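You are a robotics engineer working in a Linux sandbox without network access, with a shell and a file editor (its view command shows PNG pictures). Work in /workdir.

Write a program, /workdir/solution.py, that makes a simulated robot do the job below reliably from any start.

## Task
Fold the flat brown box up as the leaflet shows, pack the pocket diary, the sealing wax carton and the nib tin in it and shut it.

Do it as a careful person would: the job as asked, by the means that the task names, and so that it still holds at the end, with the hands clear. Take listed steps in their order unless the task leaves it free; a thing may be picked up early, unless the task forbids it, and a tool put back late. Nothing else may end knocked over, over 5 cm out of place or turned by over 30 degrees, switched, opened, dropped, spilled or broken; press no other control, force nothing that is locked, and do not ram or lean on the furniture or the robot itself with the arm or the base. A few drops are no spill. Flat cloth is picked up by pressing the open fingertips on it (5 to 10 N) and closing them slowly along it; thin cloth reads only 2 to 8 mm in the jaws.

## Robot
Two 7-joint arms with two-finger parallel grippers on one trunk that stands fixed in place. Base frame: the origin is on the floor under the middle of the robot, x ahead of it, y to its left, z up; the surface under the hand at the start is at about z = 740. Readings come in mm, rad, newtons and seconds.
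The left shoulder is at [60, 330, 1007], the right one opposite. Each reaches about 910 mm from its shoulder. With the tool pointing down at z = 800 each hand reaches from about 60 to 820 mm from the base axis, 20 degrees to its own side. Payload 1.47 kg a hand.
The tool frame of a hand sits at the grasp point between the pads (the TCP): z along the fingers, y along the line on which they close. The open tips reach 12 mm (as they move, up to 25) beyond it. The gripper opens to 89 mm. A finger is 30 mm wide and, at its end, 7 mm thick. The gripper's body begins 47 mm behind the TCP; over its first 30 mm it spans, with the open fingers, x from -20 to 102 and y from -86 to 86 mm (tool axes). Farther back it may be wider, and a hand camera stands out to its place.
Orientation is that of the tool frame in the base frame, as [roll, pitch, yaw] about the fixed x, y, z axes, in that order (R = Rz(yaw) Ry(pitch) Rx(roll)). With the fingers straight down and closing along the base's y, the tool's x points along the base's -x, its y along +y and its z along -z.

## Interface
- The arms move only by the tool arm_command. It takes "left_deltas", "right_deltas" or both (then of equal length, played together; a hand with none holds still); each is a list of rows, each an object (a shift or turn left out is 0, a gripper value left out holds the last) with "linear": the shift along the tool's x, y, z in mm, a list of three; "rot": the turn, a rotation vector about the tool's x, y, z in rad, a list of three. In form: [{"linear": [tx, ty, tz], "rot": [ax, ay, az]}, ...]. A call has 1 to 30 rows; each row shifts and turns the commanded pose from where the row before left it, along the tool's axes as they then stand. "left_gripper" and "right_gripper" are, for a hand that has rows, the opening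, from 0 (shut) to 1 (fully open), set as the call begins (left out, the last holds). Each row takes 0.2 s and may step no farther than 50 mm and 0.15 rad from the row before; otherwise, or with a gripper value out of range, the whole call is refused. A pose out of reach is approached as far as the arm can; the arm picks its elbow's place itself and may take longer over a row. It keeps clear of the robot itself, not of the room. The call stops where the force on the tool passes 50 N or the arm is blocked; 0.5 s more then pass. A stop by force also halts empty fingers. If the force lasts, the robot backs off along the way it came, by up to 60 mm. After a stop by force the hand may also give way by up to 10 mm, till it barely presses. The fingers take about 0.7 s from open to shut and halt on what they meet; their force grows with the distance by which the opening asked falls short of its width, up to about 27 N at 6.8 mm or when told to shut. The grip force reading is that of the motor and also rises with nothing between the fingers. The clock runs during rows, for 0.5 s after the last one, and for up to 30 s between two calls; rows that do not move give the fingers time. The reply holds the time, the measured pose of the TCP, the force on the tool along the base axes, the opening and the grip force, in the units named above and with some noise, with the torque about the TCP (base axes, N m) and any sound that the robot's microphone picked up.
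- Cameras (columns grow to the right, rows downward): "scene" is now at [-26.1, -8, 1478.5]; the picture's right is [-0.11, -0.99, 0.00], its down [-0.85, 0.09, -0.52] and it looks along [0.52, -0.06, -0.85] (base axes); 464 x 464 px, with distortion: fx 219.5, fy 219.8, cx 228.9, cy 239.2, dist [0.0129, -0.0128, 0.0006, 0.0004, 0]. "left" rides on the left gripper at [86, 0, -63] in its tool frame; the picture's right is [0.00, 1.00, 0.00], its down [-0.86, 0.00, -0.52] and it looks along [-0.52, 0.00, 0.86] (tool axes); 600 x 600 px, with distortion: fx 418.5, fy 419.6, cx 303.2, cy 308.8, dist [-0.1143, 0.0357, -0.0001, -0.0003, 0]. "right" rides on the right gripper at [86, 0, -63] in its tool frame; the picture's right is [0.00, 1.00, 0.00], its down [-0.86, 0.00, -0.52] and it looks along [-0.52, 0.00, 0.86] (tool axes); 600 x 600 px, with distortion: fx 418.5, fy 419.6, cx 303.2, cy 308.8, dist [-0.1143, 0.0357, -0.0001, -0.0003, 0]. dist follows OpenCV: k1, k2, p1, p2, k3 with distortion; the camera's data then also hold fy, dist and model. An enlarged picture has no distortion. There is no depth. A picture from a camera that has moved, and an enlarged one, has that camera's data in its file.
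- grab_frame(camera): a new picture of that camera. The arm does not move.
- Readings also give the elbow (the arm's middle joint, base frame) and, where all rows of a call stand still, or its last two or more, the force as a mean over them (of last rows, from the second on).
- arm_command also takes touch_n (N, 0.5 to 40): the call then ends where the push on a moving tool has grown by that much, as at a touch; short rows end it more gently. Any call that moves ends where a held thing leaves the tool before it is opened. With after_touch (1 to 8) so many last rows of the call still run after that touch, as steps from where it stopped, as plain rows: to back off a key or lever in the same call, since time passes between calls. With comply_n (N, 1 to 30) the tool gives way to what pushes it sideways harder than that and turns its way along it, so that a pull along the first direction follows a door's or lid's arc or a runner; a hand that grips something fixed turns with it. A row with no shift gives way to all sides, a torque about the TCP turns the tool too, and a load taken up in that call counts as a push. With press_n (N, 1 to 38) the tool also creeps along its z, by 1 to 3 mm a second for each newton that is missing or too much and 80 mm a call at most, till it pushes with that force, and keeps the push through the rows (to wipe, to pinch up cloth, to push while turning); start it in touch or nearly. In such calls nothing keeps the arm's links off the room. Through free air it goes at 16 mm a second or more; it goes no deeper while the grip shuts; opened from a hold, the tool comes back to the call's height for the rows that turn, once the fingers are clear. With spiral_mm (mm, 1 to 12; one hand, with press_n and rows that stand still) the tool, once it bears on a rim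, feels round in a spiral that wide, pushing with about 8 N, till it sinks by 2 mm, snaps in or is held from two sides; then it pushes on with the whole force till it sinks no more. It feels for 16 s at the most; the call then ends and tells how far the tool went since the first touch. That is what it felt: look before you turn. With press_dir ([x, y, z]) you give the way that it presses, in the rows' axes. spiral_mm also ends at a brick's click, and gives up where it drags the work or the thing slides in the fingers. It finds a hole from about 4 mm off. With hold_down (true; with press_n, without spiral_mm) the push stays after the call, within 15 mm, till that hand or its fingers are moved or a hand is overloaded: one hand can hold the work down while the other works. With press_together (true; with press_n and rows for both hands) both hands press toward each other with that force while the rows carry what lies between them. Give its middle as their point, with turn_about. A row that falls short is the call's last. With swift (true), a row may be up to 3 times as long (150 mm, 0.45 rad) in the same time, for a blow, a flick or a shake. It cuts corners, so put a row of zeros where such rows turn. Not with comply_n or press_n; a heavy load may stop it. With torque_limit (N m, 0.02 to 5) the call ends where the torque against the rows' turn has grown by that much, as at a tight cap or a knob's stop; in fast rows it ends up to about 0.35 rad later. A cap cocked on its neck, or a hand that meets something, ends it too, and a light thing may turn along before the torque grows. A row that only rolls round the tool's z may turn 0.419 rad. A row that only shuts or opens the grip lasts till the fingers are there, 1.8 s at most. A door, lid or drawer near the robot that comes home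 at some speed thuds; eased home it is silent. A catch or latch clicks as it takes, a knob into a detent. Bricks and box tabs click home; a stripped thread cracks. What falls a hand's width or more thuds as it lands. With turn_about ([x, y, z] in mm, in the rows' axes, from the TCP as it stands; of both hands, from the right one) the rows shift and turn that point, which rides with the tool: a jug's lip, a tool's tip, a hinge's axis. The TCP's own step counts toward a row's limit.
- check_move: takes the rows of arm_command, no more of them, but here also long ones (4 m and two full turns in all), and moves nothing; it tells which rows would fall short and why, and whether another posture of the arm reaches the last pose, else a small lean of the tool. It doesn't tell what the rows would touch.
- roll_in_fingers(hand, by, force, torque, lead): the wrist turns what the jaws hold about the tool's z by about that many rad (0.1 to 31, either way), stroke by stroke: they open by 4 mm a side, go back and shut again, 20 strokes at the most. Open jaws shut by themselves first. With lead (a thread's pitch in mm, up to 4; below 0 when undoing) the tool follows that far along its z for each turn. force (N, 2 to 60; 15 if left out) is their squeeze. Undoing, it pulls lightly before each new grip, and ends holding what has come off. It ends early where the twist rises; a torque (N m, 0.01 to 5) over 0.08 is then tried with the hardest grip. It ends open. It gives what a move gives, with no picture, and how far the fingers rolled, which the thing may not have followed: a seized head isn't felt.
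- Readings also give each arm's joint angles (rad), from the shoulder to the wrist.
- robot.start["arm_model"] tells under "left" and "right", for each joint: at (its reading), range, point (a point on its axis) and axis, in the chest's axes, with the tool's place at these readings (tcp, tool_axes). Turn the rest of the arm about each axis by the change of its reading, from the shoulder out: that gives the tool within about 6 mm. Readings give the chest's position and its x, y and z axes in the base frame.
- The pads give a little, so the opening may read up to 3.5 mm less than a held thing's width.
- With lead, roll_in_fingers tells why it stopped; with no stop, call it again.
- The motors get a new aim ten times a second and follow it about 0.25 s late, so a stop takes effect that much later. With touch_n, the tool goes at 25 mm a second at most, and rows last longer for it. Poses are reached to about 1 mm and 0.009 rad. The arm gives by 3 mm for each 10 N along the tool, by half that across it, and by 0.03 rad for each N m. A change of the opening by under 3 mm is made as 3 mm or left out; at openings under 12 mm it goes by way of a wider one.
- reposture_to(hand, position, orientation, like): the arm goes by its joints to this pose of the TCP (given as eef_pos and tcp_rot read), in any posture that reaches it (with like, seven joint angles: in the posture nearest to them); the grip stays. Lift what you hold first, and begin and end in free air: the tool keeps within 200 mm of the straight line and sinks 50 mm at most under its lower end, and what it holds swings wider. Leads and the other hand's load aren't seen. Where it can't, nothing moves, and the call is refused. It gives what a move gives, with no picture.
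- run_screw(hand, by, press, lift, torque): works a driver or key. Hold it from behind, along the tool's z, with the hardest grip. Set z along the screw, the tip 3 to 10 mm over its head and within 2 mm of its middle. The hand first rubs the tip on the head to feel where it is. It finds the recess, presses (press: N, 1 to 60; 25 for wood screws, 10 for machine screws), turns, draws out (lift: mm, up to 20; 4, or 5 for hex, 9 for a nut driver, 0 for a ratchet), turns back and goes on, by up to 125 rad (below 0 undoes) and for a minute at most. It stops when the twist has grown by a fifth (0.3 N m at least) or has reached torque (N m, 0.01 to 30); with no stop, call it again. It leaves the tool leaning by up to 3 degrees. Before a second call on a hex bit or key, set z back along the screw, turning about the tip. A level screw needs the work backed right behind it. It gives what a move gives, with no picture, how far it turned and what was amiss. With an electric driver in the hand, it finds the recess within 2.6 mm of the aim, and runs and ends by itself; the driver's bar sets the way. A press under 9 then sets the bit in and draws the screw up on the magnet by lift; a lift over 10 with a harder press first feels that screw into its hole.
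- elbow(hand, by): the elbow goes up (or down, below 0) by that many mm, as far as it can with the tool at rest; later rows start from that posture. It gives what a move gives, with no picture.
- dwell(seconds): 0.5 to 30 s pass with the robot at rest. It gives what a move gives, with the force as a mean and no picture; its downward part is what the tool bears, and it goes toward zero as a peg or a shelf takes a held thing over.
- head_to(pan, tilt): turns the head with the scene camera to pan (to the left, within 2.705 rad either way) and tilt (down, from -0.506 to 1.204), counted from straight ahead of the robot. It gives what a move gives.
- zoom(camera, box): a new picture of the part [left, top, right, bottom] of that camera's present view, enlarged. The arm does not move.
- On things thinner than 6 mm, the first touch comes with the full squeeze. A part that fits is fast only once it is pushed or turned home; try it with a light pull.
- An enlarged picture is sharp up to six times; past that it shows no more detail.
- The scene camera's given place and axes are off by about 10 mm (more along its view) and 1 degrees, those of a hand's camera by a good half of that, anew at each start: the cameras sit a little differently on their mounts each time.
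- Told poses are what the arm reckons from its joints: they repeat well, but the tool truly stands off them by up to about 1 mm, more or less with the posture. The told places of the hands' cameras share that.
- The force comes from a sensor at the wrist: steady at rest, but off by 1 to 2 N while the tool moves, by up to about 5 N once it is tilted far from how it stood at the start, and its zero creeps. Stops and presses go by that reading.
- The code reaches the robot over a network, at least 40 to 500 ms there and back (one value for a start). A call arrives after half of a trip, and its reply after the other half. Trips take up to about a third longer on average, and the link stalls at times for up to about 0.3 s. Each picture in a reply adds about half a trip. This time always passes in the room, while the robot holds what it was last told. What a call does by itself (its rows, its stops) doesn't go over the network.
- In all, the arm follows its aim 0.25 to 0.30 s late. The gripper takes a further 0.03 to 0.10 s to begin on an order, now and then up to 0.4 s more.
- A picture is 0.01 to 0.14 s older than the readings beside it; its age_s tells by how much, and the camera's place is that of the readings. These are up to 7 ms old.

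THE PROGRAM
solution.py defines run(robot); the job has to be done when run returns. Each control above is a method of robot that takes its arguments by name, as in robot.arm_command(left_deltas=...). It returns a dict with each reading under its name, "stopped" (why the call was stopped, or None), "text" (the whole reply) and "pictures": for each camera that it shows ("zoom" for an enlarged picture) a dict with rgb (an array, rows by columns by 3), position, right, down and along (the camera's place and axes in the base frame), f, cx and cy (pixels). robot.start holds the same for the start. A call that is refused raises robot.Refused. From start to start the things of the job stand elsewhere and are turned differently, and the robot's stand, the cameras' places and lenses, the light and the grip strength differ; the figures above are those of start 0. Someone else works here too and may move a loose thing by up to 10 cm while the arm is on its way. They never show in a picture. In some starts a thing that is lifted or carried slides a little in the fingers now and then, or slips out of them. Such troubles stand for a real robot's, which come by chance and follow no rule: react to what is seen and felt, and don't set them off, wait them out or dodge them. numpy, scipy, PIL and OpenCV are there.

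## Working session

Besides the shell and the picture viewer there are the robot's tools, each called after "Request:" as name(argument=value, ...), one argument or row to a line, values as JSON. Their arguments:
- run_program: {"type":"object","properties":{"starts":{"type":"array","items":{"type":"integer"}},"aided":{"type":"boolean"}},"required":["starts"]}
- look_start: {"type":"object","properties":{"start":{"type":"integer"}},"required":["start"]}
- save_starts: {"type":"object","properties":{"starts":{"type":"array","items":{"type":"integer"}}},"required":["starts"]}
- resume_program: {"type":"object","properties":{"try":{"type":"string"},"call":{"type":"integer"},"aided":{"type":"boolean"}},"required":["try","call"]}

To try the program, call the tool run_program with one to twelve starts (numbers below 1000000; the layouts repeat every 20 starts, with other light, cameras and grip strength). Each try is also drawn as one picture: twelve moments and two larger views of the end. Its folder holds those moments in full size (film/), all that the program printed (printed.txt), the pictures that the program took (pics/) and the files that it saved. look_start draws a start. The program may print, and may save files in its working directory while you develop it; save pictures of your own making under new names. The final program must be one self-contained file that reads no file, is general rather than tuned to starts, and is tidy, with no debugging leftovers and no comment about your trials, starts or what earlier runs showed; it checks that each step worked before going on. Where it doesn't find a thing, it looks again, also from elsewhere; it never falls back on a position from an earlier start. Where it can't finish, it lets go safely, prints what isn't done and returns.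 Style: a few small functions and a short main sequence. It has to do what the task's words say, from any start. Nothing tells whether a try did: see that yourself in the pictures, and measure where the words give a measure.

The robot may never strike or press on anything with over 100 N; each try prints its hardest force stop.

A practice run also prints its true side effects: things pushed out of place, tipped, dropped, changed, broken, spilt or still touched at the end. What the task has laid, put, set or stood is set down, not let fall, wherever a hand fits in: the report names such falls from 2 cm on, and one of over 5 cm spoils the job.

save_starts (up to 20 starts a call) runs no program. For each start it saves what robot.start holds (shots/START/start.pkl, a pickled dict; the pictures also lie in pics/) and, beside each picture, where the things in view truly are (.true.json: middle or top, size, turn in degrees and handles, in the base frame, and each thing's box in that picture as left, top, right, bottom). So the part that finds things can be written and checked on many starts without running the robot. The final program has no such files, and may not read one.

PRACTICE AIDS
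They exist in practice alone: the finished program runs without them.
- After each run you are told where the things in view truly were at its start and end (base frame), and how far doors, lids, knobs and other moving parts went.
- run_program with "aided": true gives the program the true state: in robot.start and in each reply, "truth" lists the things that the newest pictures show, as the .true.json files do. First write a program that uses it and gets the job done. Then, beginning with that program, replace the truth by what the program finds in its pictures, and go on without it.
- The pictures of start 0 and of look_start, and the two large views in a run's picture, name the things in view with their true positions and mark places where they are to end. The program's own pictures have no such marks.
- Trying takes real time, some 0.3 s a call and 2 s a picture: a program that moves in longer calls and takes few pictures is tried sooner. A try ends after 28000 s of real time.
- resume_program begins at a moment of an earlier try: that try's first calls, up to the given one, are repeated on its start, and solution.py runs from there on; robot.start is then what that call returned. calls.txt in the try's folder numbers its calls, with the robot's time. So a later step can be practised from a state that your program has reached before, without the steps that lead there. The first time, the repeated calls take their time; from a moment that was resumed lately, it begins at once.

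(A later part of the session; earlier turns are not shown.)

View /workdir/pics/leaf_r.png

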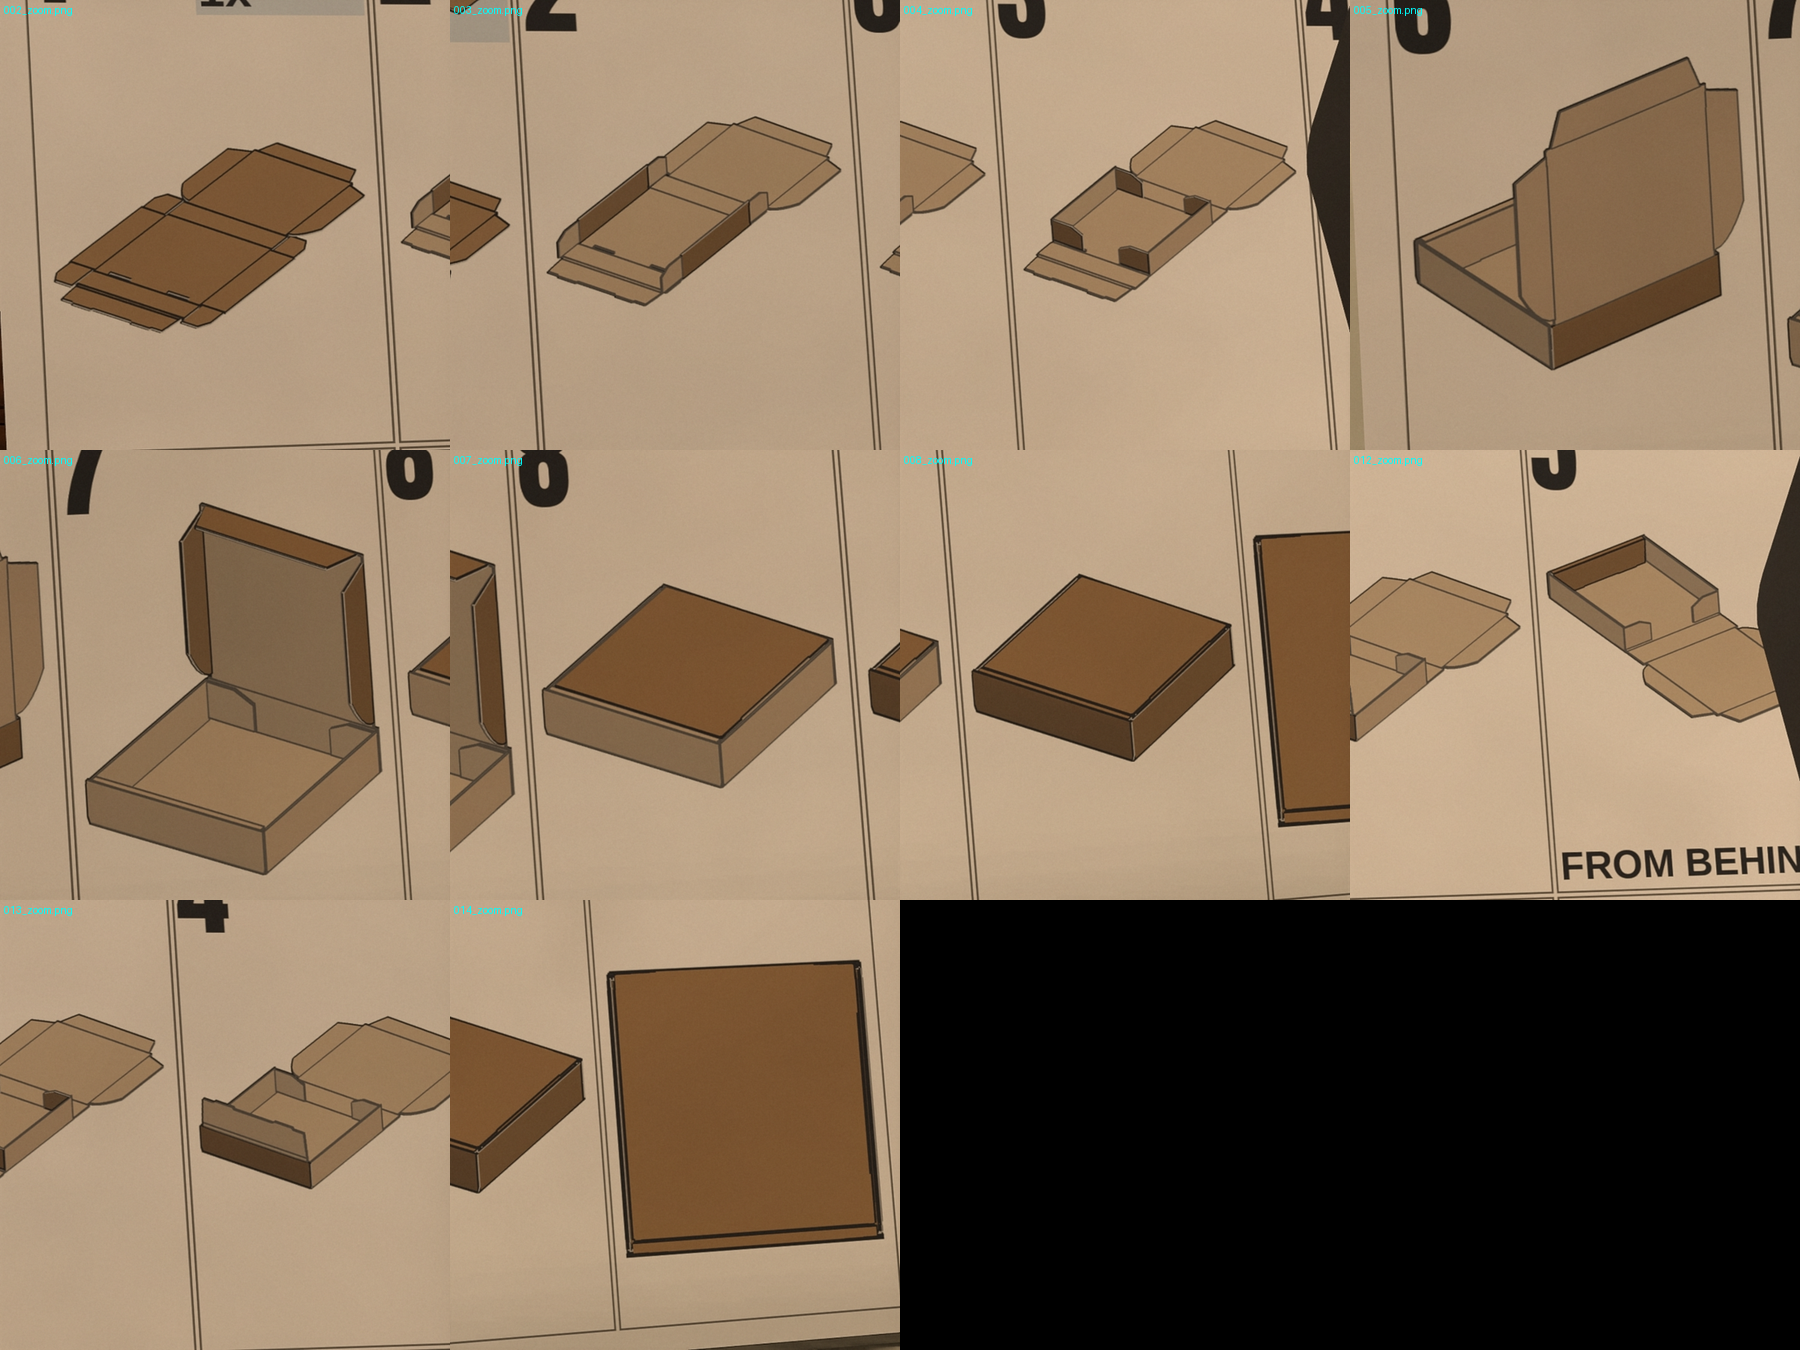

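View /workdir/pics/grip.png

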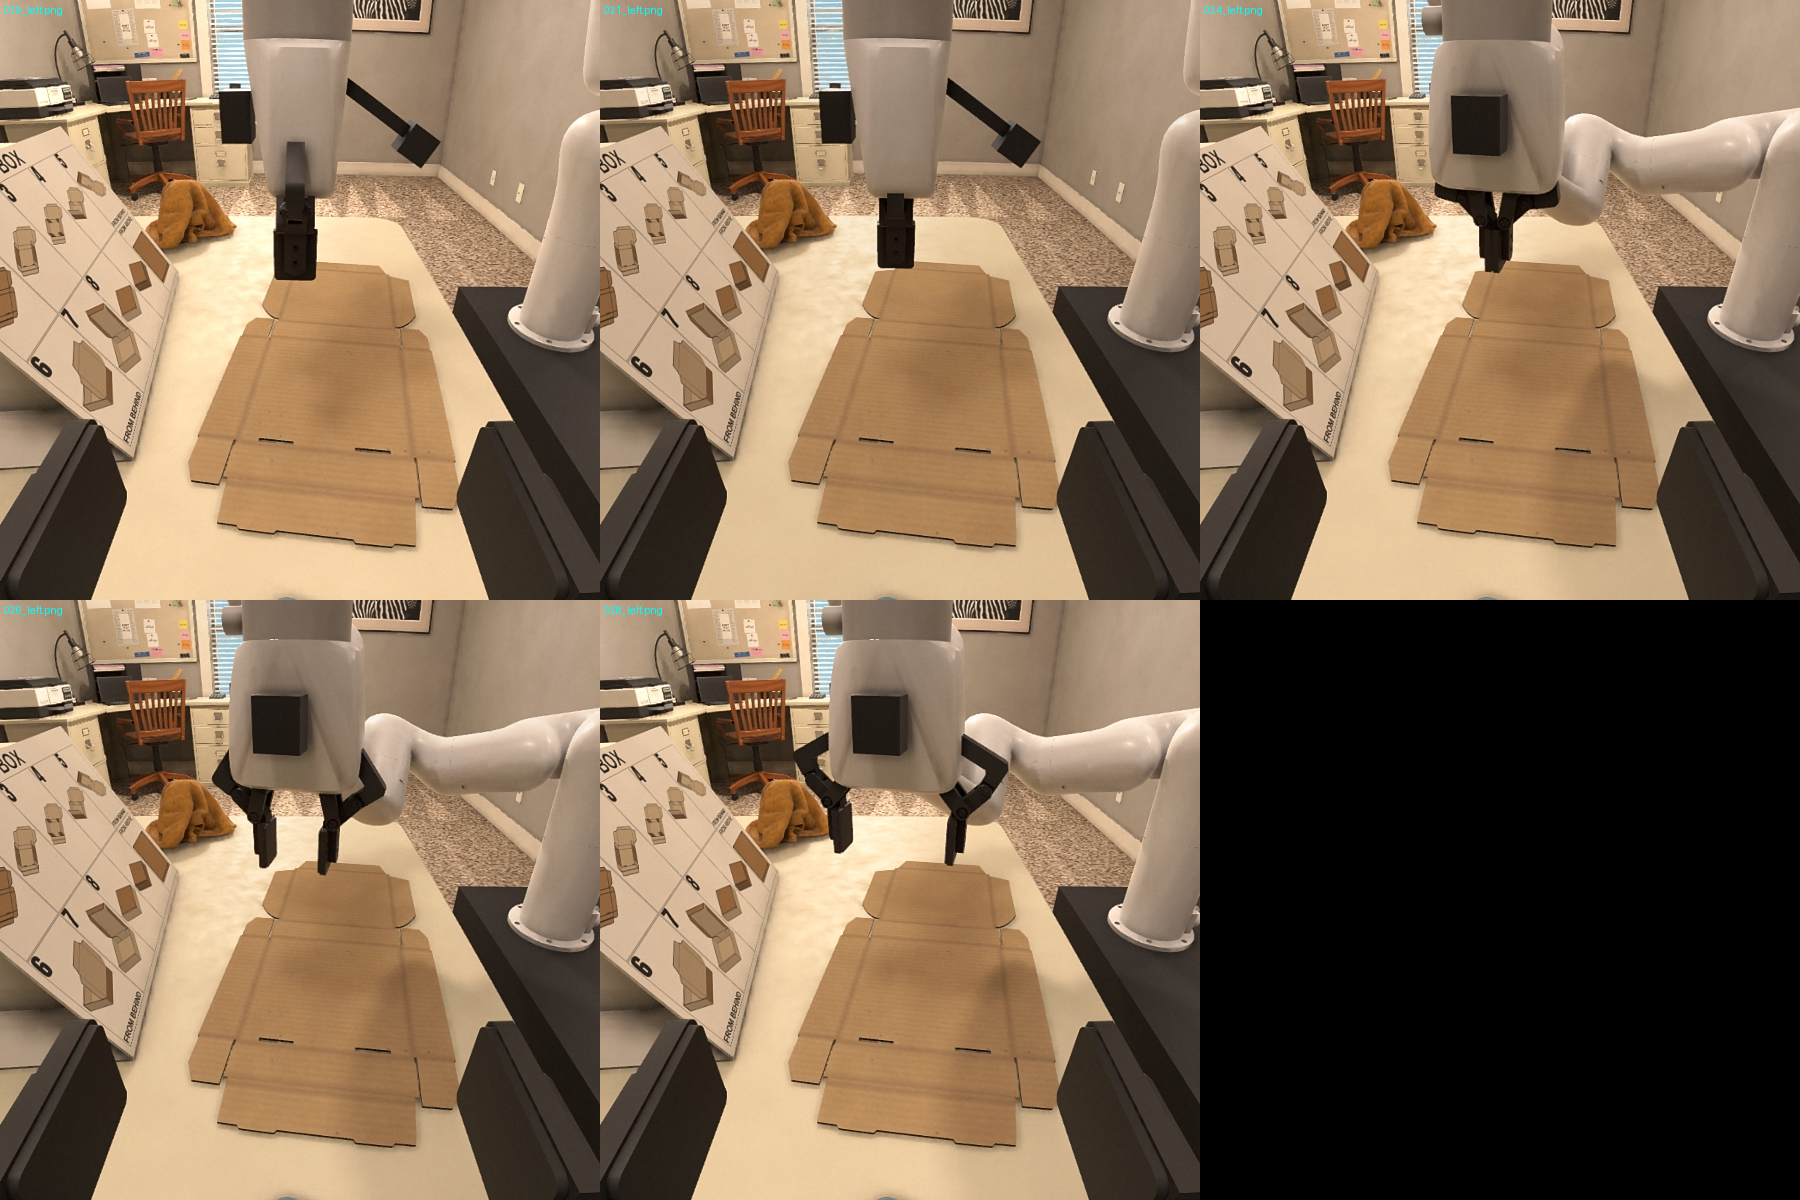

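```bash
cd /workdir; cat > vt.py <<'E'
import numpy as np, cv2, json
from PIL import Image
def load(path):
    d=json.load(open(path.replace('.png','.json'))); d={k:(np.array(v) if isinstance(v,list) else v) for k,v in d.items()}
    d['rgb']=np.array(Image.open(path).convert('RGB')); return d
def project(pic,P):
    d=np.asarray(P,float)-pic['position']
    z=d@pic['along']; x=d@pic['right']/z; y=d@pic['down']/z
    k1,k2,p1,p2,k3=pic.get('dist',np.zeros(5))
    r=x*x+y*y; g=1+r*(k1+r*(k2+r*k3))
    u=x*g+2*p1*x*y+p2*(r+2*x*x); v=y*g+p1*(r+2*y*y)+2*p2*x*y
    return np.stack([pic['cx']+pic['f']*u,pic['cy']+pic.get('fy',pic['f'])*v],-1)
def ortho(pic,o,yaw,xs,ys,z,k):
    X,Y=np.meshgrid(np.arange(xs[1],xs[0],-1/k),np.arange(ys[1],ys[0],-1/k),indexing='ij')
    c,s=np.cos(yaw),np.sin(yaw)
    P=np.stack([o[0]+c*X-s*Y,o[1]+s*X+c*Y,0*X+z],-1)
    uv=project(pic,P).astype(np.float32)
    return cv2.remap(pic['rgb'],uv[...,0],uv[...,1],cv2.INTER_CUBIC)
E
python3 - <<'E'
from vt import *
k=3
for name,ys in(('006',(-180,210)),('008',(-380,-80))):
    pic=load(f'runs/002_start0/pics/{name}_right.png')
    im=ortho(pic,(409,-195),np.radians(-7.3),(-150,150),ys,743,k)
    for x in range(-140,150,20):
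        r=int((150-x)*k); cv2.line(im,(0,r),(im.shape[1],r),(0,0,255),1) if x%100==0 else cv2.line(im,(0,r),(12,r),(0,0,255),1); cv2.putText(im,str(x),(14,r+4),0,0.4,(0,0,255))
    for y in range(ys[0],ys[1],20):
        c=int((ys[1]-y)*k); cv2.line(im,(c,0),(c,im.shape[0] if y%100==0 else 12),(0,0,255),1); cv2.putText(im,str(y),(c-10,24),0,0.4,(0,0,255))
    Image.fromarray(im).save(f'pics/ortho{name}.png')
E
```

```text
(no output)
```

View /workdir/pics/ortho006.png

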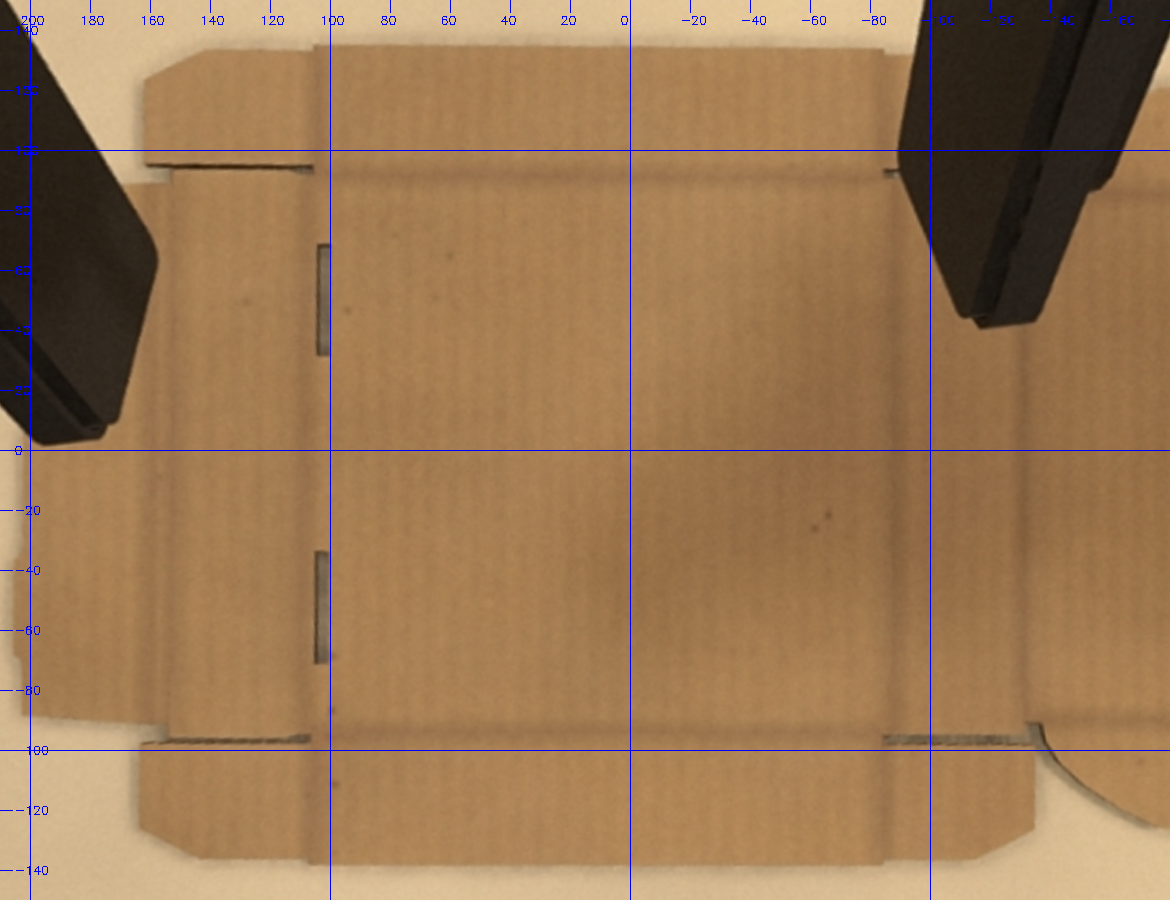

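View /workdir/pics/ortho008.png

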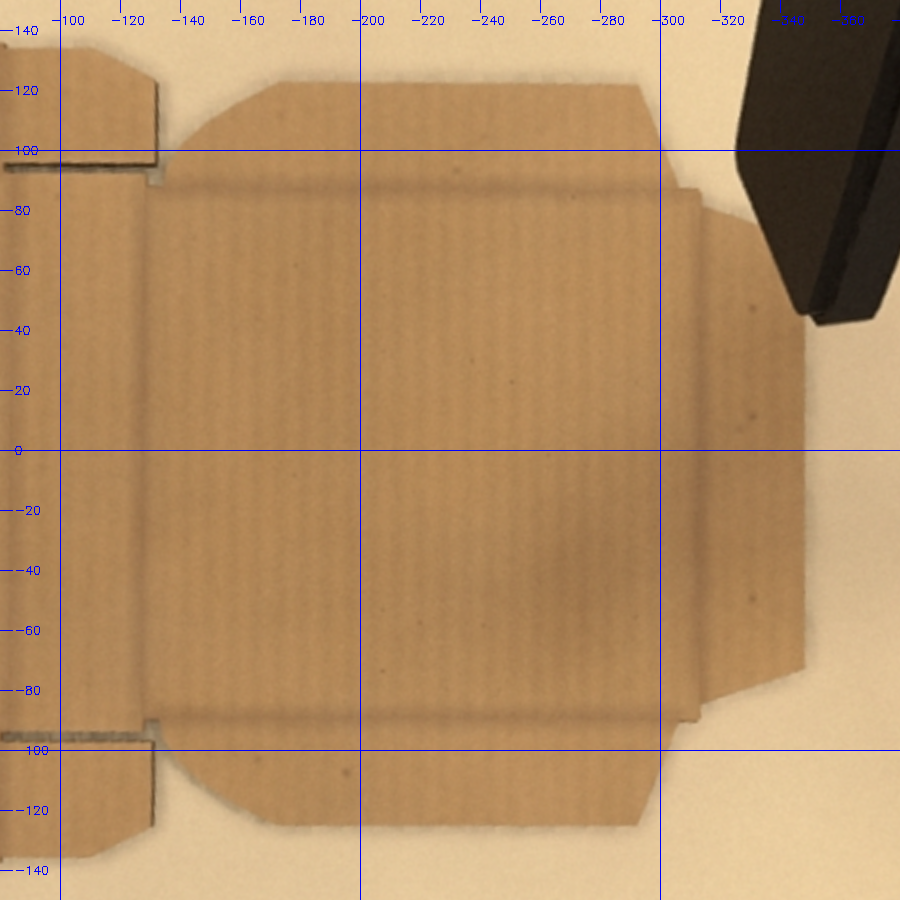

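```bash
cd /workdir; cat > base.py <<'E'
import numpy as np, cv2, pickle, json
from scipy.spatial.transform import Rotation as Rot
from PIL import Image
np.set_printoptions(precision=1,suppress=True)
def unit(v):
    v=np.asarray(v,float); return v/np.linalg.norm(v)
def frame(z,x):
    z=unit(z); x=np.asarray(x,float); x=unit(x-z*(x@z)); return np.column_stack([x,np.cross(z,x),z])
def rz(a): return Rot.from_euler('z',a).as_matrix()
def sind(a): return np.sin(np.radians(a))
def cosd(a): return np.cos(np.radians(a))
SH={'left side':'Sf','right side':'Sn','front wall':'F','wall top':'T','inner wall':'I','back wall':'B','lid':'L','lid flap':'Fl','left lid wing':'Wf','right lid wing':'Wn','left front ear':'Eff','right front ear':'Efn','left back ear':'Ebf','right back ear':'Ebn'}
class Bot:
    TIP=25.0
    def __init__(s,robot):
        s.r=robot; s.last=robot.start
        s.cmd={h:s.meas(h) for h in('left','right')}
        s.o=None
    def meas(s,h):
        R=Rot.from_euler('xyz',s.last[h+'_tcp_rot']).as_matrix()
        return np.array(s.last[h+'_eef_pos'],float)+R[:,2]*s.TIP,R
    def truebox(s,r=None):
        T={t['name']:t for t in (r or s.last)['truth']}
        b=T['flat brown box']; yaw=np.radians(b['yaw']-180)
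        ys=[]
        for n,sg in(('front wall',1),('back wall',-1)):
            t=T.get('flat brown box '+n)
            if t: ys.append(np.arctan2(sg*t['axis'][1],sg*t['axis'][0]))
        if ys:
            yaw=(yaw+np.pi)%(2*np.pi)-np.pi; yaw=(np.mean(ys)+yaw)/2
        s.o=np.array([b['centre'][0],b['centre'][1],740.]); s.R=rz(yaw)
    def W(s,p,z=(0,0,-1),x=(-1,0,0)):
        return s.o+s.R@np.asarray(p,float), s.R@frame(z,x)
    def loc(s,h): return s.R.T@(s.meas(h)[0]-s.o)
    def force(s,h): return s.R.T@np.array(s.last[h+'_wrist_force'])
    def state(s,tag=''):
        out=[]
        for t in s.last.get('truth',[]):
            n=t['name']
            if n=='flat brown box': out.insert(0,f"box{s.R.T@(np.array(t['centre'])-s.o)} y{t['yaw']} t{t['tilt']}")
            elif 'now' in t and abs(t['now'])>0.5: out.append(f"{SH[n[15:]]}={t['now']:.0f}")
        snd=[l for l in s.last['text'].split('\n') if 'sound' in l or 'hear' in l]
        print(f"{tag} t={s.last['t']} L{s.loc('left')}F{s.force('left')} R{s.loc('right')}F{s.force('right')}",' '.join(out[:1]+sorted(out[1:])),*snd)
    def rows(s,h,path,step=40,turn=0.14):
        p,R=s.cmd[h]; out=[]
        for q,Q in path:
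            q=np.asarray(q,float)
            rv=Rot.from_matrix(R.T@Q).as_rotvec()
            n=int(max(1,np.ceil(np.linalg.norm(q-p)/step),np.ceil(np.linalg.norm(rv)/turn)))
            d=(q-p)/n; dR=Rot.from_rotvec(rv/n).as_matrix()
            for i in range(n):
                R2=R@dR
                out.append({'linear':(R.T@(d-(R2[:,2]-R[:,2])*s.TIP)).tolist(),'rot':(rv/n).tolist()}); R=R2
            p,R=q,Q
        return out,(p,R)
    def go(s,h,path,grip=None,step=40,**kw):
        rows,end=s.rows(h,path,step)
        for i in range(0,len(rows),30):
            a={h+'_deltas':rows[i:i+30]}
            if grip is not None: a[h+'_gripper']=grip
            s.last=s.r.arm_command(**a,**kw)
            if s.last['stopped']:
                print('STOP',s.last['stopped']); s.cmd[h]=s.meas(h); return s.last
        s.cmd[h]=s.meas(h) if ('press_n' in kw or 'comply_n' in kw) else end
        return s.last
    def look(s,box=None,tag=''):
        if box is None:
            pic=s.r.start['pictures'].get('scene') if not hasattr(s,'sp') else s.sp
            if pic is None: pic=s.r.grab_frame(camera='scene')['pictures']['scene']
            s.sp=pic
            d=s.o+s.R@np.array([0,-30,30])-pic['position']; z=d@pic['along']
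            u,v=pic['cx']+pic['f']*(d@pic['right'])/z,pic['cy']+pic['f']*(d@pic['down'])/z
            w=230*pic['f']/z
            box=[int(u-w),int(v-w),int(u+w),int(v+w)]
        r=s.r.zoom(camera='scene',box=box)
        s.last=dict(s.last,truth=r.get('truth',[])); s.state(tag)
        return r
E
cat > body.py <<'E'
def run(robot):
    b=Bot(robot); b.truebox()
    W=b.W
    lz=(0,-sind(25),-cosd(25))
    b.go('right',[W((-150,-30,120))],grip=0)
    b.go('right',[W((-150,-30,8))])
    r=b.go('right',[W((-150,-30,-8))],touch_n=3,step=2); print(r['text']); b.state('table')
    zt=b.loc('right')[2]
    b.go('right',[W((-150,-30,zt+10))])
    b.go('left',[W((40,60,150),lz,(0,1,0))],grip=0)
    b.go('left',[W((40,60,15),lz,(0,1,0))])
    r=b.go('left',[W((40,60,-5),lz,(0,1,0))],touch_n=3,step=2); b.state('Ltouch')
    r=b.go('left',[b.cmd['left']]*3,press_n=20,hold_down=True); print(r['text']); b.state('Lhold')
    x=(0,-1,0)
    b.go('right',[W((-150,-30,zt+10),x=x),W((-150,-30,zt+1.2),x=x)]); b.look(tag='down')
    r=b.go('right',[W((-135,-30,zt+1.2),x=x)],touch_n=3,step=2); b.state('edge')
    p=b.loc('right')
    b.go('right',[W(p+[0.5,0,0],x=x)]); b.state('push')
    for a in (5,10,15,20,30,45,60):
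        b.go('right',[W(p+[0.5+44*(1-cosd(a)),0,44*sind(a)],x=x)],step=3); b.state(f'a{a}')
    b.look(tag='end')
E
cat base.py body.py > solution.py
```

```text
(no output)
```

Request:
run_program(
  starts=[0],
  aided=true,
)

```text
start 0: the program ran to its end; ended at 34 s after 20 calls; force stops 0; side effects: none; picture: runs/004_start0/film.png
truly, at the start (base frame, mm): flat brown box middle [409.0, -195.0, 741.0], turned 173.0 degrees; pocket diary middle [463.0, 251.0, 752.0], turned -21.0 degrees; flat brown box inside top [409.0, -197.0, 743.0], turned 173.0 degrees; sealing wax carton middle [436.0, 181.0, 752.0], turned -21.0 degrees; nib tin middle [411.0, 117.0, 752.0], turned -21.0 degrees; order tray middle [437.0, 184.0, 745.0], turned -21.0 degrees; green cloth middle [673.0, 250.0, 761.0], its own corners [[708.0, 166.0, 763.0], [581.0, 206.0, 743.0], [641.0, 226.0, 783.0], [766.0, 237.0, 741.0]], 30% lying open; flat brown box left side middle [522.0, -210.0, 741.0], turned to 0.0 degrees (shut 90.0, open 0.0); flat brown box front wall middle [424.0, -78.0, 741.0], turned to -0.0 degrees (shut 90.0, open 0.0); flat brown box right side middle [297.0, -181.0, 741.0], turned to 0.0 degrees (shut 90.0, open 0.0); flat brown box back wall middle [394.0, -313.0, 741.0], turned to -0.0 degrees (shut 90.0, open 0.0); flat brown box wall top middle [428.0, -53.0, 741.0], turned to 0.0 degrees (shut 90.0, open 0.0); flat brown box left front ear middle [537.0, -90.0, 741.0], turned to -0.0 degrees (shut 90.0, open 0.0); flat brown box inner wall middle [431.0, -29.0, 741.0], turned to 0.0 degrees (shut 90.0, open 0.0); flat brown box left back ear middle [506.0, -326.0, 741.0], turned to 0.0 degrees (shut 90.0, open 0.0); flat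 brown box right front ear middle [313.0, -62.0, 741.0], turned to -0.0 degrees (shut 90.0, open 0.0)
truly, at the end (base frame, mm): flat brown box middle [411.0, -196.0, 742.0], turned 173.0 degrees; pocket diary middle [463.0, 251.0, 752.0], turned -21.0 degrees; flat brown box inside top [410.0, -198.0, 743.0], turned 173.0 degrees; sealing wax carton middle [436.0, 181.0, 752.0], turned -21.0 degrees; nib tin middle [411.0, 117.0, 752.0], turned -21.0 degrees; flat brown box right side middle [298.0, -181.0, 742.0], turned to -0.0 degrees (shut 90.0, open 0.0); flat brown box front wall middle [426.0, -79.0, 742.0], turned to 0.0 degrees (shut 90.0, open 0.0); flat brown box wall top middle [429.0, -54.0, 742.0], turned to -0.0 degrees (shut 90.0, open 0.0); flat brown box right back ear middle [284.0, -298.0, 742.0], turned to 0.0 degrees (shut 90.0, open 0.0); flat brown box inner wall middle [432.0, -30.0, 742.0], turned to -0.0 degrees (shut 90.0, open 0.0); flat brown box left front ear middle [538.0, -91.0, 742.0], turned to 0.0 degrees (shut 90.0, open 0.0); flat brown box right front ear middle [314.0, -62.0, 742.0], turned to 0.0 degrees (shut 90.0, open 0.0); flat brown box back wall middle [395.0, -313.0, 742.0], turned to -0.0 degrees (shut 90.0, open 0.0); flat brown box left side middle [523.0, -210.0, 742.0], turned to -0.0 degrees (shut 90.0, open 0.0); flat brown box right lid wing middle [278.0, -415.0, 742.0], turned to -0.0 degrees (shut 90.0, open 0.0); flat brown box lid middle [381.0, -425.0, 742.0], turned to 0.0 degrees (shut 90.0, open 0.0)
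truly, parts that move: flat brown box left side turns from 90 (shut) to 0 (open) degrees: 0 at the start, 0 to 0 on the way, -0 at the end; flat brown box front wall turns from 90 (shut) to 0 (open) degrees: -0 at the start, -0 to -0 on the way, 0 at the end; flat brown box right side turns from 90 (shut) to 0 (open) degrees: 0 at the start, 0 to 0 on the way, -0 at the end; flat brown box back wall turns from 90 (shut) to 0 (open) degrees: -0 at the start, -0 to -0 on the way, -0 at the end; flat brown box wall top turns from 90 (shut) to 0 (open) degrees: 0 at the start, 0 to 0 on the way, -0 at the end; flat brown box left front ear turns from 90 (shut) to 0 (open) degrees: -0 at the start, -0 to -0 on the way, 0 at the end; flat brown box inner wall turns from 90 (shut) to 0 (open) degrees: 0 at the start, 0 to 0 on the way, -0 at the end; flat brown box left back ear turns from 90 (shut) to 0 (open) degrees: 0 at the start, 0 to 0 on the way, 0 at the end
-149.5  -29.7   -0.6]F[-0.1 -0.2  0. ] box[0. 0. 2.] y173.0 t0
Ltouch t=14.2 L[ 31.9 123.9 105.8]F[ 0.1  0.  -0.1] R[-149.4  -30.8    9.6]F[ 0.  -0.2  0. ] box[0. 0. 2.] y173.0 t0
t: 15.7
left_eef_pos: [455.4, -73.0, 852.9]
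left_tcp_rot: [-3.088, 0.374, 1.744]
left_wrist_force: [0.1, 0.0, 0.0]
left_mean force: [0.15, 0.02, -0.08]
left_still pressing with: 20
left_moment: [-0.01, 0.01, 0.0]
left_width: 0.0
left_gripper_force: 22.1
left_joint angles: [2.677, -1.712, -1.367, 1.976, -1.602, 1.436, -3.058]
left_elbow: [343.8, 414.0, 976.1]
right_eef_pos: [256.9, -206.7, 774.5]
right_tcp_rot: [-3.136, 0.002, 3.023]
right_wrist_force: [-0.1, -0.2, -0.1]
right_mean force: [-0.07, -0.15, -0.03]
right_moment: [0.02, -0.01, 0.01]
right_width: 0.0
right_gripper_force: 22.1
right_joint angles: [1.178, -0.478, -0.846, 3.04, -0.726, 0.555, -1.984]
right_elbow: [56.9, -441.0, 1283.0]
left joints allow a turn about the tool's z of: [0.0, -6.109]
chest position: [0.0, 0.0, 1007.1]
chest axes: [[1.0, 0.0, 0.0], [0.0, 1.0, 0.0], [0.0, 0.0, 1.0]]
head pan, tilt: [-0.106, 1.021]
Lhold t=15.7 L[ 32.1 117.8  89.7]F[0.1 0.  0. ] R[-149.4  -30.9    9.5]F[-0.1 -0.2 -0.1] box[0. 0. 2.] y173.0 t0
down t=19.3 L[ 33.2 111.8  75.7]F[-0.2  0.3  0. ] R[-150.6  -30.     0.8]F[0.1 0.  0. ] box[0. 0. 2.] y173.0 t0
edge t=22.1 L[ 33.1 111.7  75.7]F[-0.2  0.3 -0.1] R[-140.3  -29.6    0.9]F[-0.4  0.   0. ] box[ 2.1 -0.7  2. ] y173.0 t0
push t=23.2 L[ 33.1 111.8  75.7]F[-0.1  0.2 -0.1] R[-144.7  -29.     0.9]F[ 0.1 -0.3 -0.2] box[ 2.1 -0.7  2. ] y173.0 t0
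a5 t=24.5 L[ 33.1 111.7  75.7]F[-0.2  0.2 -0.1] R[-145.2  -29.2    4.7]F[ 0.  -0.1 -0.2] box[ 2.1 -0.7  2. ] y173.0 t0
a10 t=25.7 L[ 33.1 111.8  75.7]F[-0.2  0.2 -0.1] R[-144.   -29.     8.8]F[ 0.1  0.  -0.3] box[ 2.1 -0.7  2. ] y173.0 t0
a15 t=27.0 L[ 33.1 111.7  75.7]F[-0.2  0.3 -0.1] R[-143.2  -29.    12.5]F[-0.1 -0.3 -0.3] box[ 2.1 -0.7  2. ] y173.0 t0
a20 t=28.3 L[ 33.1 111.7  75.7]F[-0.2  0.2  0. ] R[-142.   -29.4   15.7]F[ 0.  -0.1 -0.4] box[ 2.1 -0.7  2. ] y173.0 t0
a30 t=29.8 L[ 33.1 111.7  75.7]F[-0.1  0.2  0. ] R[-138.5  -29.    23.2]F[-0.1 -0.1 -0.1] box[ 2.1 -0.7  2. ] y173.0 t0
a45 t=31.5 L[ 33.1 111.7  75.7]F[ 0.1  0.2 -0.1] R[-132.   -29.7   32.2]F[-0.1 -0.2 -0.2] box[ 2.1 -0.7  2. ] y173.0 t0
a60 t=33.2 L[ 33.1 111.8  75.7]F[ 0.1  0.3 -0.1] R[-122.6  -29.8   39.4]F[ 0.  -0.1 -0.3] box[ 2.1 -0.7  2. ] y173.0 t0
end t=33.2 L[ 33.1 111.8  75.7]F[ 0.1  0.3 -0.1] R[-122.6  -29.8   39.4]F[ 0.  -0.1 -0.3] box[ 2.1 -0.7  2. ] y173.0 t0
```

```bash
cd /workdir; head -32 runs/004_start0/printed.txt; cat runs/004_start0/calls.txt
```

```text
STOP stopped in row 7 (right hand): the force on the tool changed by as much as was asked; the commanded pose now lies on the row's line, as far along as the tool got
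t: 5.6
left_eef_pos: [478.4, 237.2, 975.2]
left_tcp_rot: [-3.141, 0.0, 3.142]
left_wrist_force: [-0.1, -0.2, 0.0]
left_moment: [0.03, -0.01, 0.0]
left_width: 88.8
left_gripper_force: 0.0
left_joint angles: [1.587, -0.473, -1.203, 2.147, -0.471, 1.216, -2.543]
left_elbow: [111.0, 446.0, 1275.9]
right_eef_pos: [256.9, -205.7, 764.4]
right_tcp_rot: [3.138, 0.002, 3.014]
right_wrist_force: [-0.1, -0.2, 0.0]
right_moment: [0.02, -0.02, 0.0]
right_width: 0.0
right_gripper_force: 22.0
right_joint angles: [1.197, -0.403, -0.88, 3.044, -0.728, 0.468, -1.981]
right_elbow: [67.1, -422.8, 1289.9]
right joints allow a turn about the tool's z of: [5.76, -1.396]
chest position: [0.0, 0.0, 1007.1]
chest axes: [[1.0, 0.0, 0.0], [0.0, 1.0, 0.0], [0.0, 0.0, 1.0]]
head pan, tilt: [-0.106, 1.021]
stopped in row 7 (right hand): the force on the tool changed by as much as was asked; the commanded pose now lies on the row's line, as far along as the tool got
table t=5.6 L[ 14.4 437.5 210.2]F[-0.1 -0.2  0. ] R[-149.5  -29.7   -0.6]F[-0.1 -0.2  0. ] box[0. 0. 2.] y173.0 t0
Ltouch t=14.2 L[ 31.9 123.9 105.8]F[ 0.1  0.  -0.1] R[-149.4  -30.8    9.6]F[ 0.  -0.2  0. ] box[0. 0. 2.] y173.0 t0
t: 15.7
left_eef_pos: [455.4, -73.0, 852.9]
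left_tcp_rot: [-3.088, 0.374, 1.744]
left_wrist_force: [0.1, 0.0, 0.0]
left_mean force: [0.15, 0.02, -0.08]
left_still pressing with: 20
left_moment: [-0.01, 0.01, 0.0]
1 1.9 s arm_command
2 3.4 s arm_command
3 5.6 s arm_command
4 6.7 s arm_command
5 10.1 s arm_command
6 11.4 s arm_command
7 14.2 s arm_command
8 15.7 s arm_command
9 19.3 s arm_command
10 19.7 s zoom
11 22.1 s arm_command
12 23.2 s arm_command
13 24.5 s arm_command
14 25.7 s arm_command
15 27.0 s arm_command
16 28.3 s arm_command
17 29.8 s arm_command
18 31.5 s arm_command
19 33.2 s arm_command
20 33.5 s zoom
```

View /workdir/runs/004_start0/film/11_34s.png

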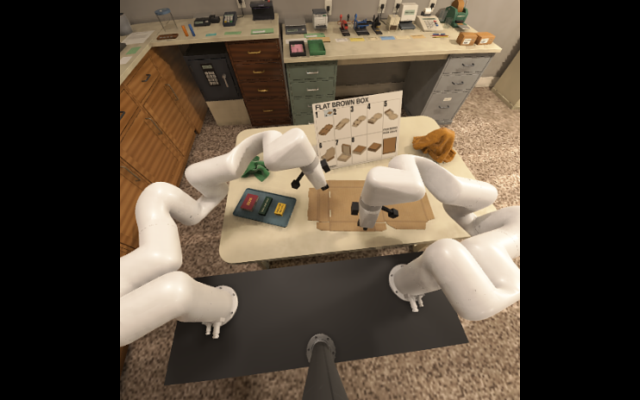

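```bash
cd /workdir; cat > base.py <<'E'
import numpy as np, cv2, pickle, json
from scipy.spatial.transform import Rotation as Rot
from PIL import Image
np.set_printoptions(precision=1,suppress=True)
def unit(v):
    v=np.asarray(v,float); return v/np.linalg.norm(v)
def rz(a): return Rot.from_euler('z',a,degrees=True).as_matrix()
def sind(a): return np.sin(np.radians(a))
def cosd(a): return np.cos(np.radians(a))
DOWN=np.diag([1.,-1,-1])
def attitude(yaw,lx,ly):
    return Rot.from_rotvec([-ly,lx,0],degrees=True).as_matrix()@rz(yaw)@DOWN
SH={'left side':'Sf','right side':'Sn','front wall':'F','wall top':'T','inner wall':'I','back wall':'B','lid':'L','lid flap':'Fl','left lid wing':'Wf','right lid wing':'Wn','left front ear':'Eff','right front ear':'Efn','left back ear':'Ebf','right back ear':'Ebn'}
class Bot:
    TIP=24.4
    def __init__(s,robot):
        s.r=robot; s.last=robot.start; s.o=None; s.sp=None
        s.cmd={h:s.meas(h) for h in('left','right')}
    def meas(s,h):
        R=Rot.from_euler('xyz',s.last[h+'_tcp_rot']).as_matrix()
        p=np.array(s.last[h+'_eef_pos'],float)+R[:,2]*s.TIP
        up=-R[:,2]; ang=np.degrees(np.arccos(np.clip(up[2],-1,1))); l=up[:2]/max(np.hypot(*up[:2]),1e-9)*ang
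        x=(attitude(0,*l)@DOWN).T@R[:,0]; yaw=np.degrees(np.arctan2(x[1],x[0]))
        q=np.degrees(s.last[h+'_joint angles']); d=p[:2]-[60,330 if h=='left' else -330]; az=np.degrees(np.arctan2(d[1],d[0]))
        guess=(360+az+q[6]+q[4]*0.5) if h=='left' else (az-q[6]-q[4]*0.5)
        if hasattr(s,'cmd'): guess=s.cmd[h][3]
        yaw+=360*round((guess-yaw)/360)
        return np.r_[p,yaw,l]
    def truebox(s,r=None):
        T={t['name']:t for t in (r or s.last)['truth']}
        b=T['flat brown box']; yaw=(b['yaw'])%360-180
        ys=[]
        for n,sg in(('front wall',1),('back wall',-1)):
            t=T.get('flat brown box '+n)
            if t: ys.append(np.degrees(np.arctan2(sg*t['axis'][1],sg*t['axis'][0])))
        if ys: yaw=(np.mean(ys)+yaw)/2
        s.setbox(b['centre'][0],b['centre'][1],yaw)
    def setbox(s,x,y,yaw):
        s.o=np.array([x,y,740.]); s.yaw=yaw; s.R=rz(yaw)
    def W(s,p,yaw,lean=(0,0)):
        return np.r_[s.o+s.R@np.asarray(p,float), yaw+s.yaw, s.R[:2,:2]@np.asarray(lean,float)]
    def loc(s,h): return s.R.T@(s.meas(h)[:3]-s.o)
    def force(s,h): return s.R.T@np.array(s.last[h+'_wrist_force'])
    def state(s,tag=''):
        out=[]
        for t in s.last.get('truth',[]):
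            n=t['name']
            if n=='flat brown box': out.insert(0,f"box{s.R.T@(np.array(t['centre'])-s.o)} y{t['yaw']:.0f} t{t['tilt']}")
            elif 'now' in t and abs(t['now'])>0.5: out.append(f"{SH[n[15:]]}={t['now']:.0f}")
        snd=[l for l in s.last['text'].split('\n') if 'sound' in l or 'hear' in l]
        print(f"{tag} t={s.last['t']} L{s.loc('left')}F{s.force('left')} R{s.loc('right')}F{s.force('right')}",' '.join(out[:1]+sorted(out[1:])),*snd)
    def poses(s,h,path,step=40,turn=7.5):
        a=s.cmd[h]; out=[]
        for b in path:
            d=b-a
            n=int(max(1,np.ceil(np.linalg.norm(d[:3])/step),np.ceil((abs(d[3])+np.hypot(*d[4:]))/turn)))
            out+=[a+d*(i+1)/n for i in range(n)]; a=b
        return out
    def rows(s,a,poses):
        out=[]
        for b in poses:
            A,B=attitude(*a[3:]),attitude(*b[3:])
            out.append({'linear':(A.T@(b[:3]-a[:3]-(B[:,2]-A[:,2])*s.TIP)).tolist(),'rot':Rot.from_matrix(A.T@B).as_rotvec().tolist()}); a=b
        return out
    def go(s,h,path,grip=None,step=40,**kw):
        return s.both({h:s.poses(h,path,step)},{h:grip},**kw)
    def go2(s,L,R,step=40,gl=None,gr=None,**kw):
        return s.both({'left':s.poses('left',L,step),'right':s.poses('right',R,step)},{'left':gl,'right':gr},**kw)
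    def both(s,P,grip,**kw):
        n=max(map(len,P.values())); P={h:p+[p[-1]]*(n-len(p)) for h,p in P.items()}
        for i in range(0,n,30):
            a={}
            for h in P:
                a[h+'_deltas']=s.rows(s.cmd[h],P[h][i:i+30])
                if grip.get(h) is not None: a[h+'_gripper']=grip[h]
            s.last=s.r.arm_command(**a,**kw)
            for h in P:
                s.cmd[h]=P[h][i:i+30][-1]
                m=s.meas(h); err=np.linalg.norm(m[:3]-s.cmd[h][:3]); ea=np.abs(m[3:]-s.cmd[h][3:]).max()
                if s.last['stopped'] or 'press_n' in kw or 'comply_n' in kw: s.cmd[h]=m
                elif err>5 or ea>3: print('SHORT',h,m-s.cmd[h],s.last[h+'_joint angles'],[l for l in s.last['text'].split('\n') if not l.startswith(('left_','right_','t:','chest','head'))])
            if s.last['stopped']:
                if 'touch_n' not in kw or 'changed by as much' not in s.last['stopped']: print('STOP',s.last['stopped'])
                break
        return s.last
    def look(s,tag='',at=(0,-30,30),w=230):
        if s.sp is None: s.sp=s.r.start['pictures'].get('scene') or s.r.grab_frame(camera='scene')['pictures']['scene']
        pic=s.sp
        d=s.o+s.R@np.array(at)-pic['position']; z=d@pic['along']
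        u,v=pic['cx']+pic['f']*(d@pic['right'])/z,pic['cy']+pic['f']*(d@pic['down'])/z
        w=w*pic['f']/z
        r=s.r.zoom(camera='scene',box=[int(u-w),int(v-w),int(u+w),int(v+w)])
        s.last=dict(s.last,truth=r.get('truth',[])); s.state(tag)
        return r
    def hold(s,h,p,yaw,lean,n=20):
        s.go(h,[s.W((p[0],p[1],12),yaw,lean)])
        s.go(h,[s.W((p[0],p[1],-3),yaw,lean)],touch_n=3,step=2)
        s.go(h,[s.cmd[h]]*3,press_n=n,hold_down=True)
E
cat > body.py <<'E'
def run(robot):
    b=Bot(robot); b.truebox(); print(b.cmd)
    W=b.W
    b.go2([W((-150,60,150),180)],[W((20,-60,150),90,(0,-20))],gl=0,gr=0)
    b.go('right',[W((20,-60,150),0,(0,-20))])
    b.hold('right',(20,-60),0,(0,-20)); b.state('hold')
    yaw=180
    b.go('left',[W((-160,50,10),yaw)])
    r=b.go('left',[W((-160,50,-8),yaw)],touch_n=3,step=2); b.state('table')
    zt=b.loc('left')[2]
    b.go('left',[W((-160,50,zt+1),yaw)]); b.look(tag='down')
    r=b.go('left',[W((-140,50,zt+1),yaw)],touch_n=3,step=2); b.state('edge')
    p=b.loc('left')
    b.go('left',[W(p+[0.5,0,0],yaw)]); b.state('push')
    for a in (5,10,15,20,30,45,60):
        b.go('left',[W(p+[0.5+44*(1-cosd(a)),0,44*sind(a)],yaw)],step=3); b.state(f'a{a}')
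    b.look(tag='end')
E
cat base.py body.py > solution.py
```

```text
(no output)
```

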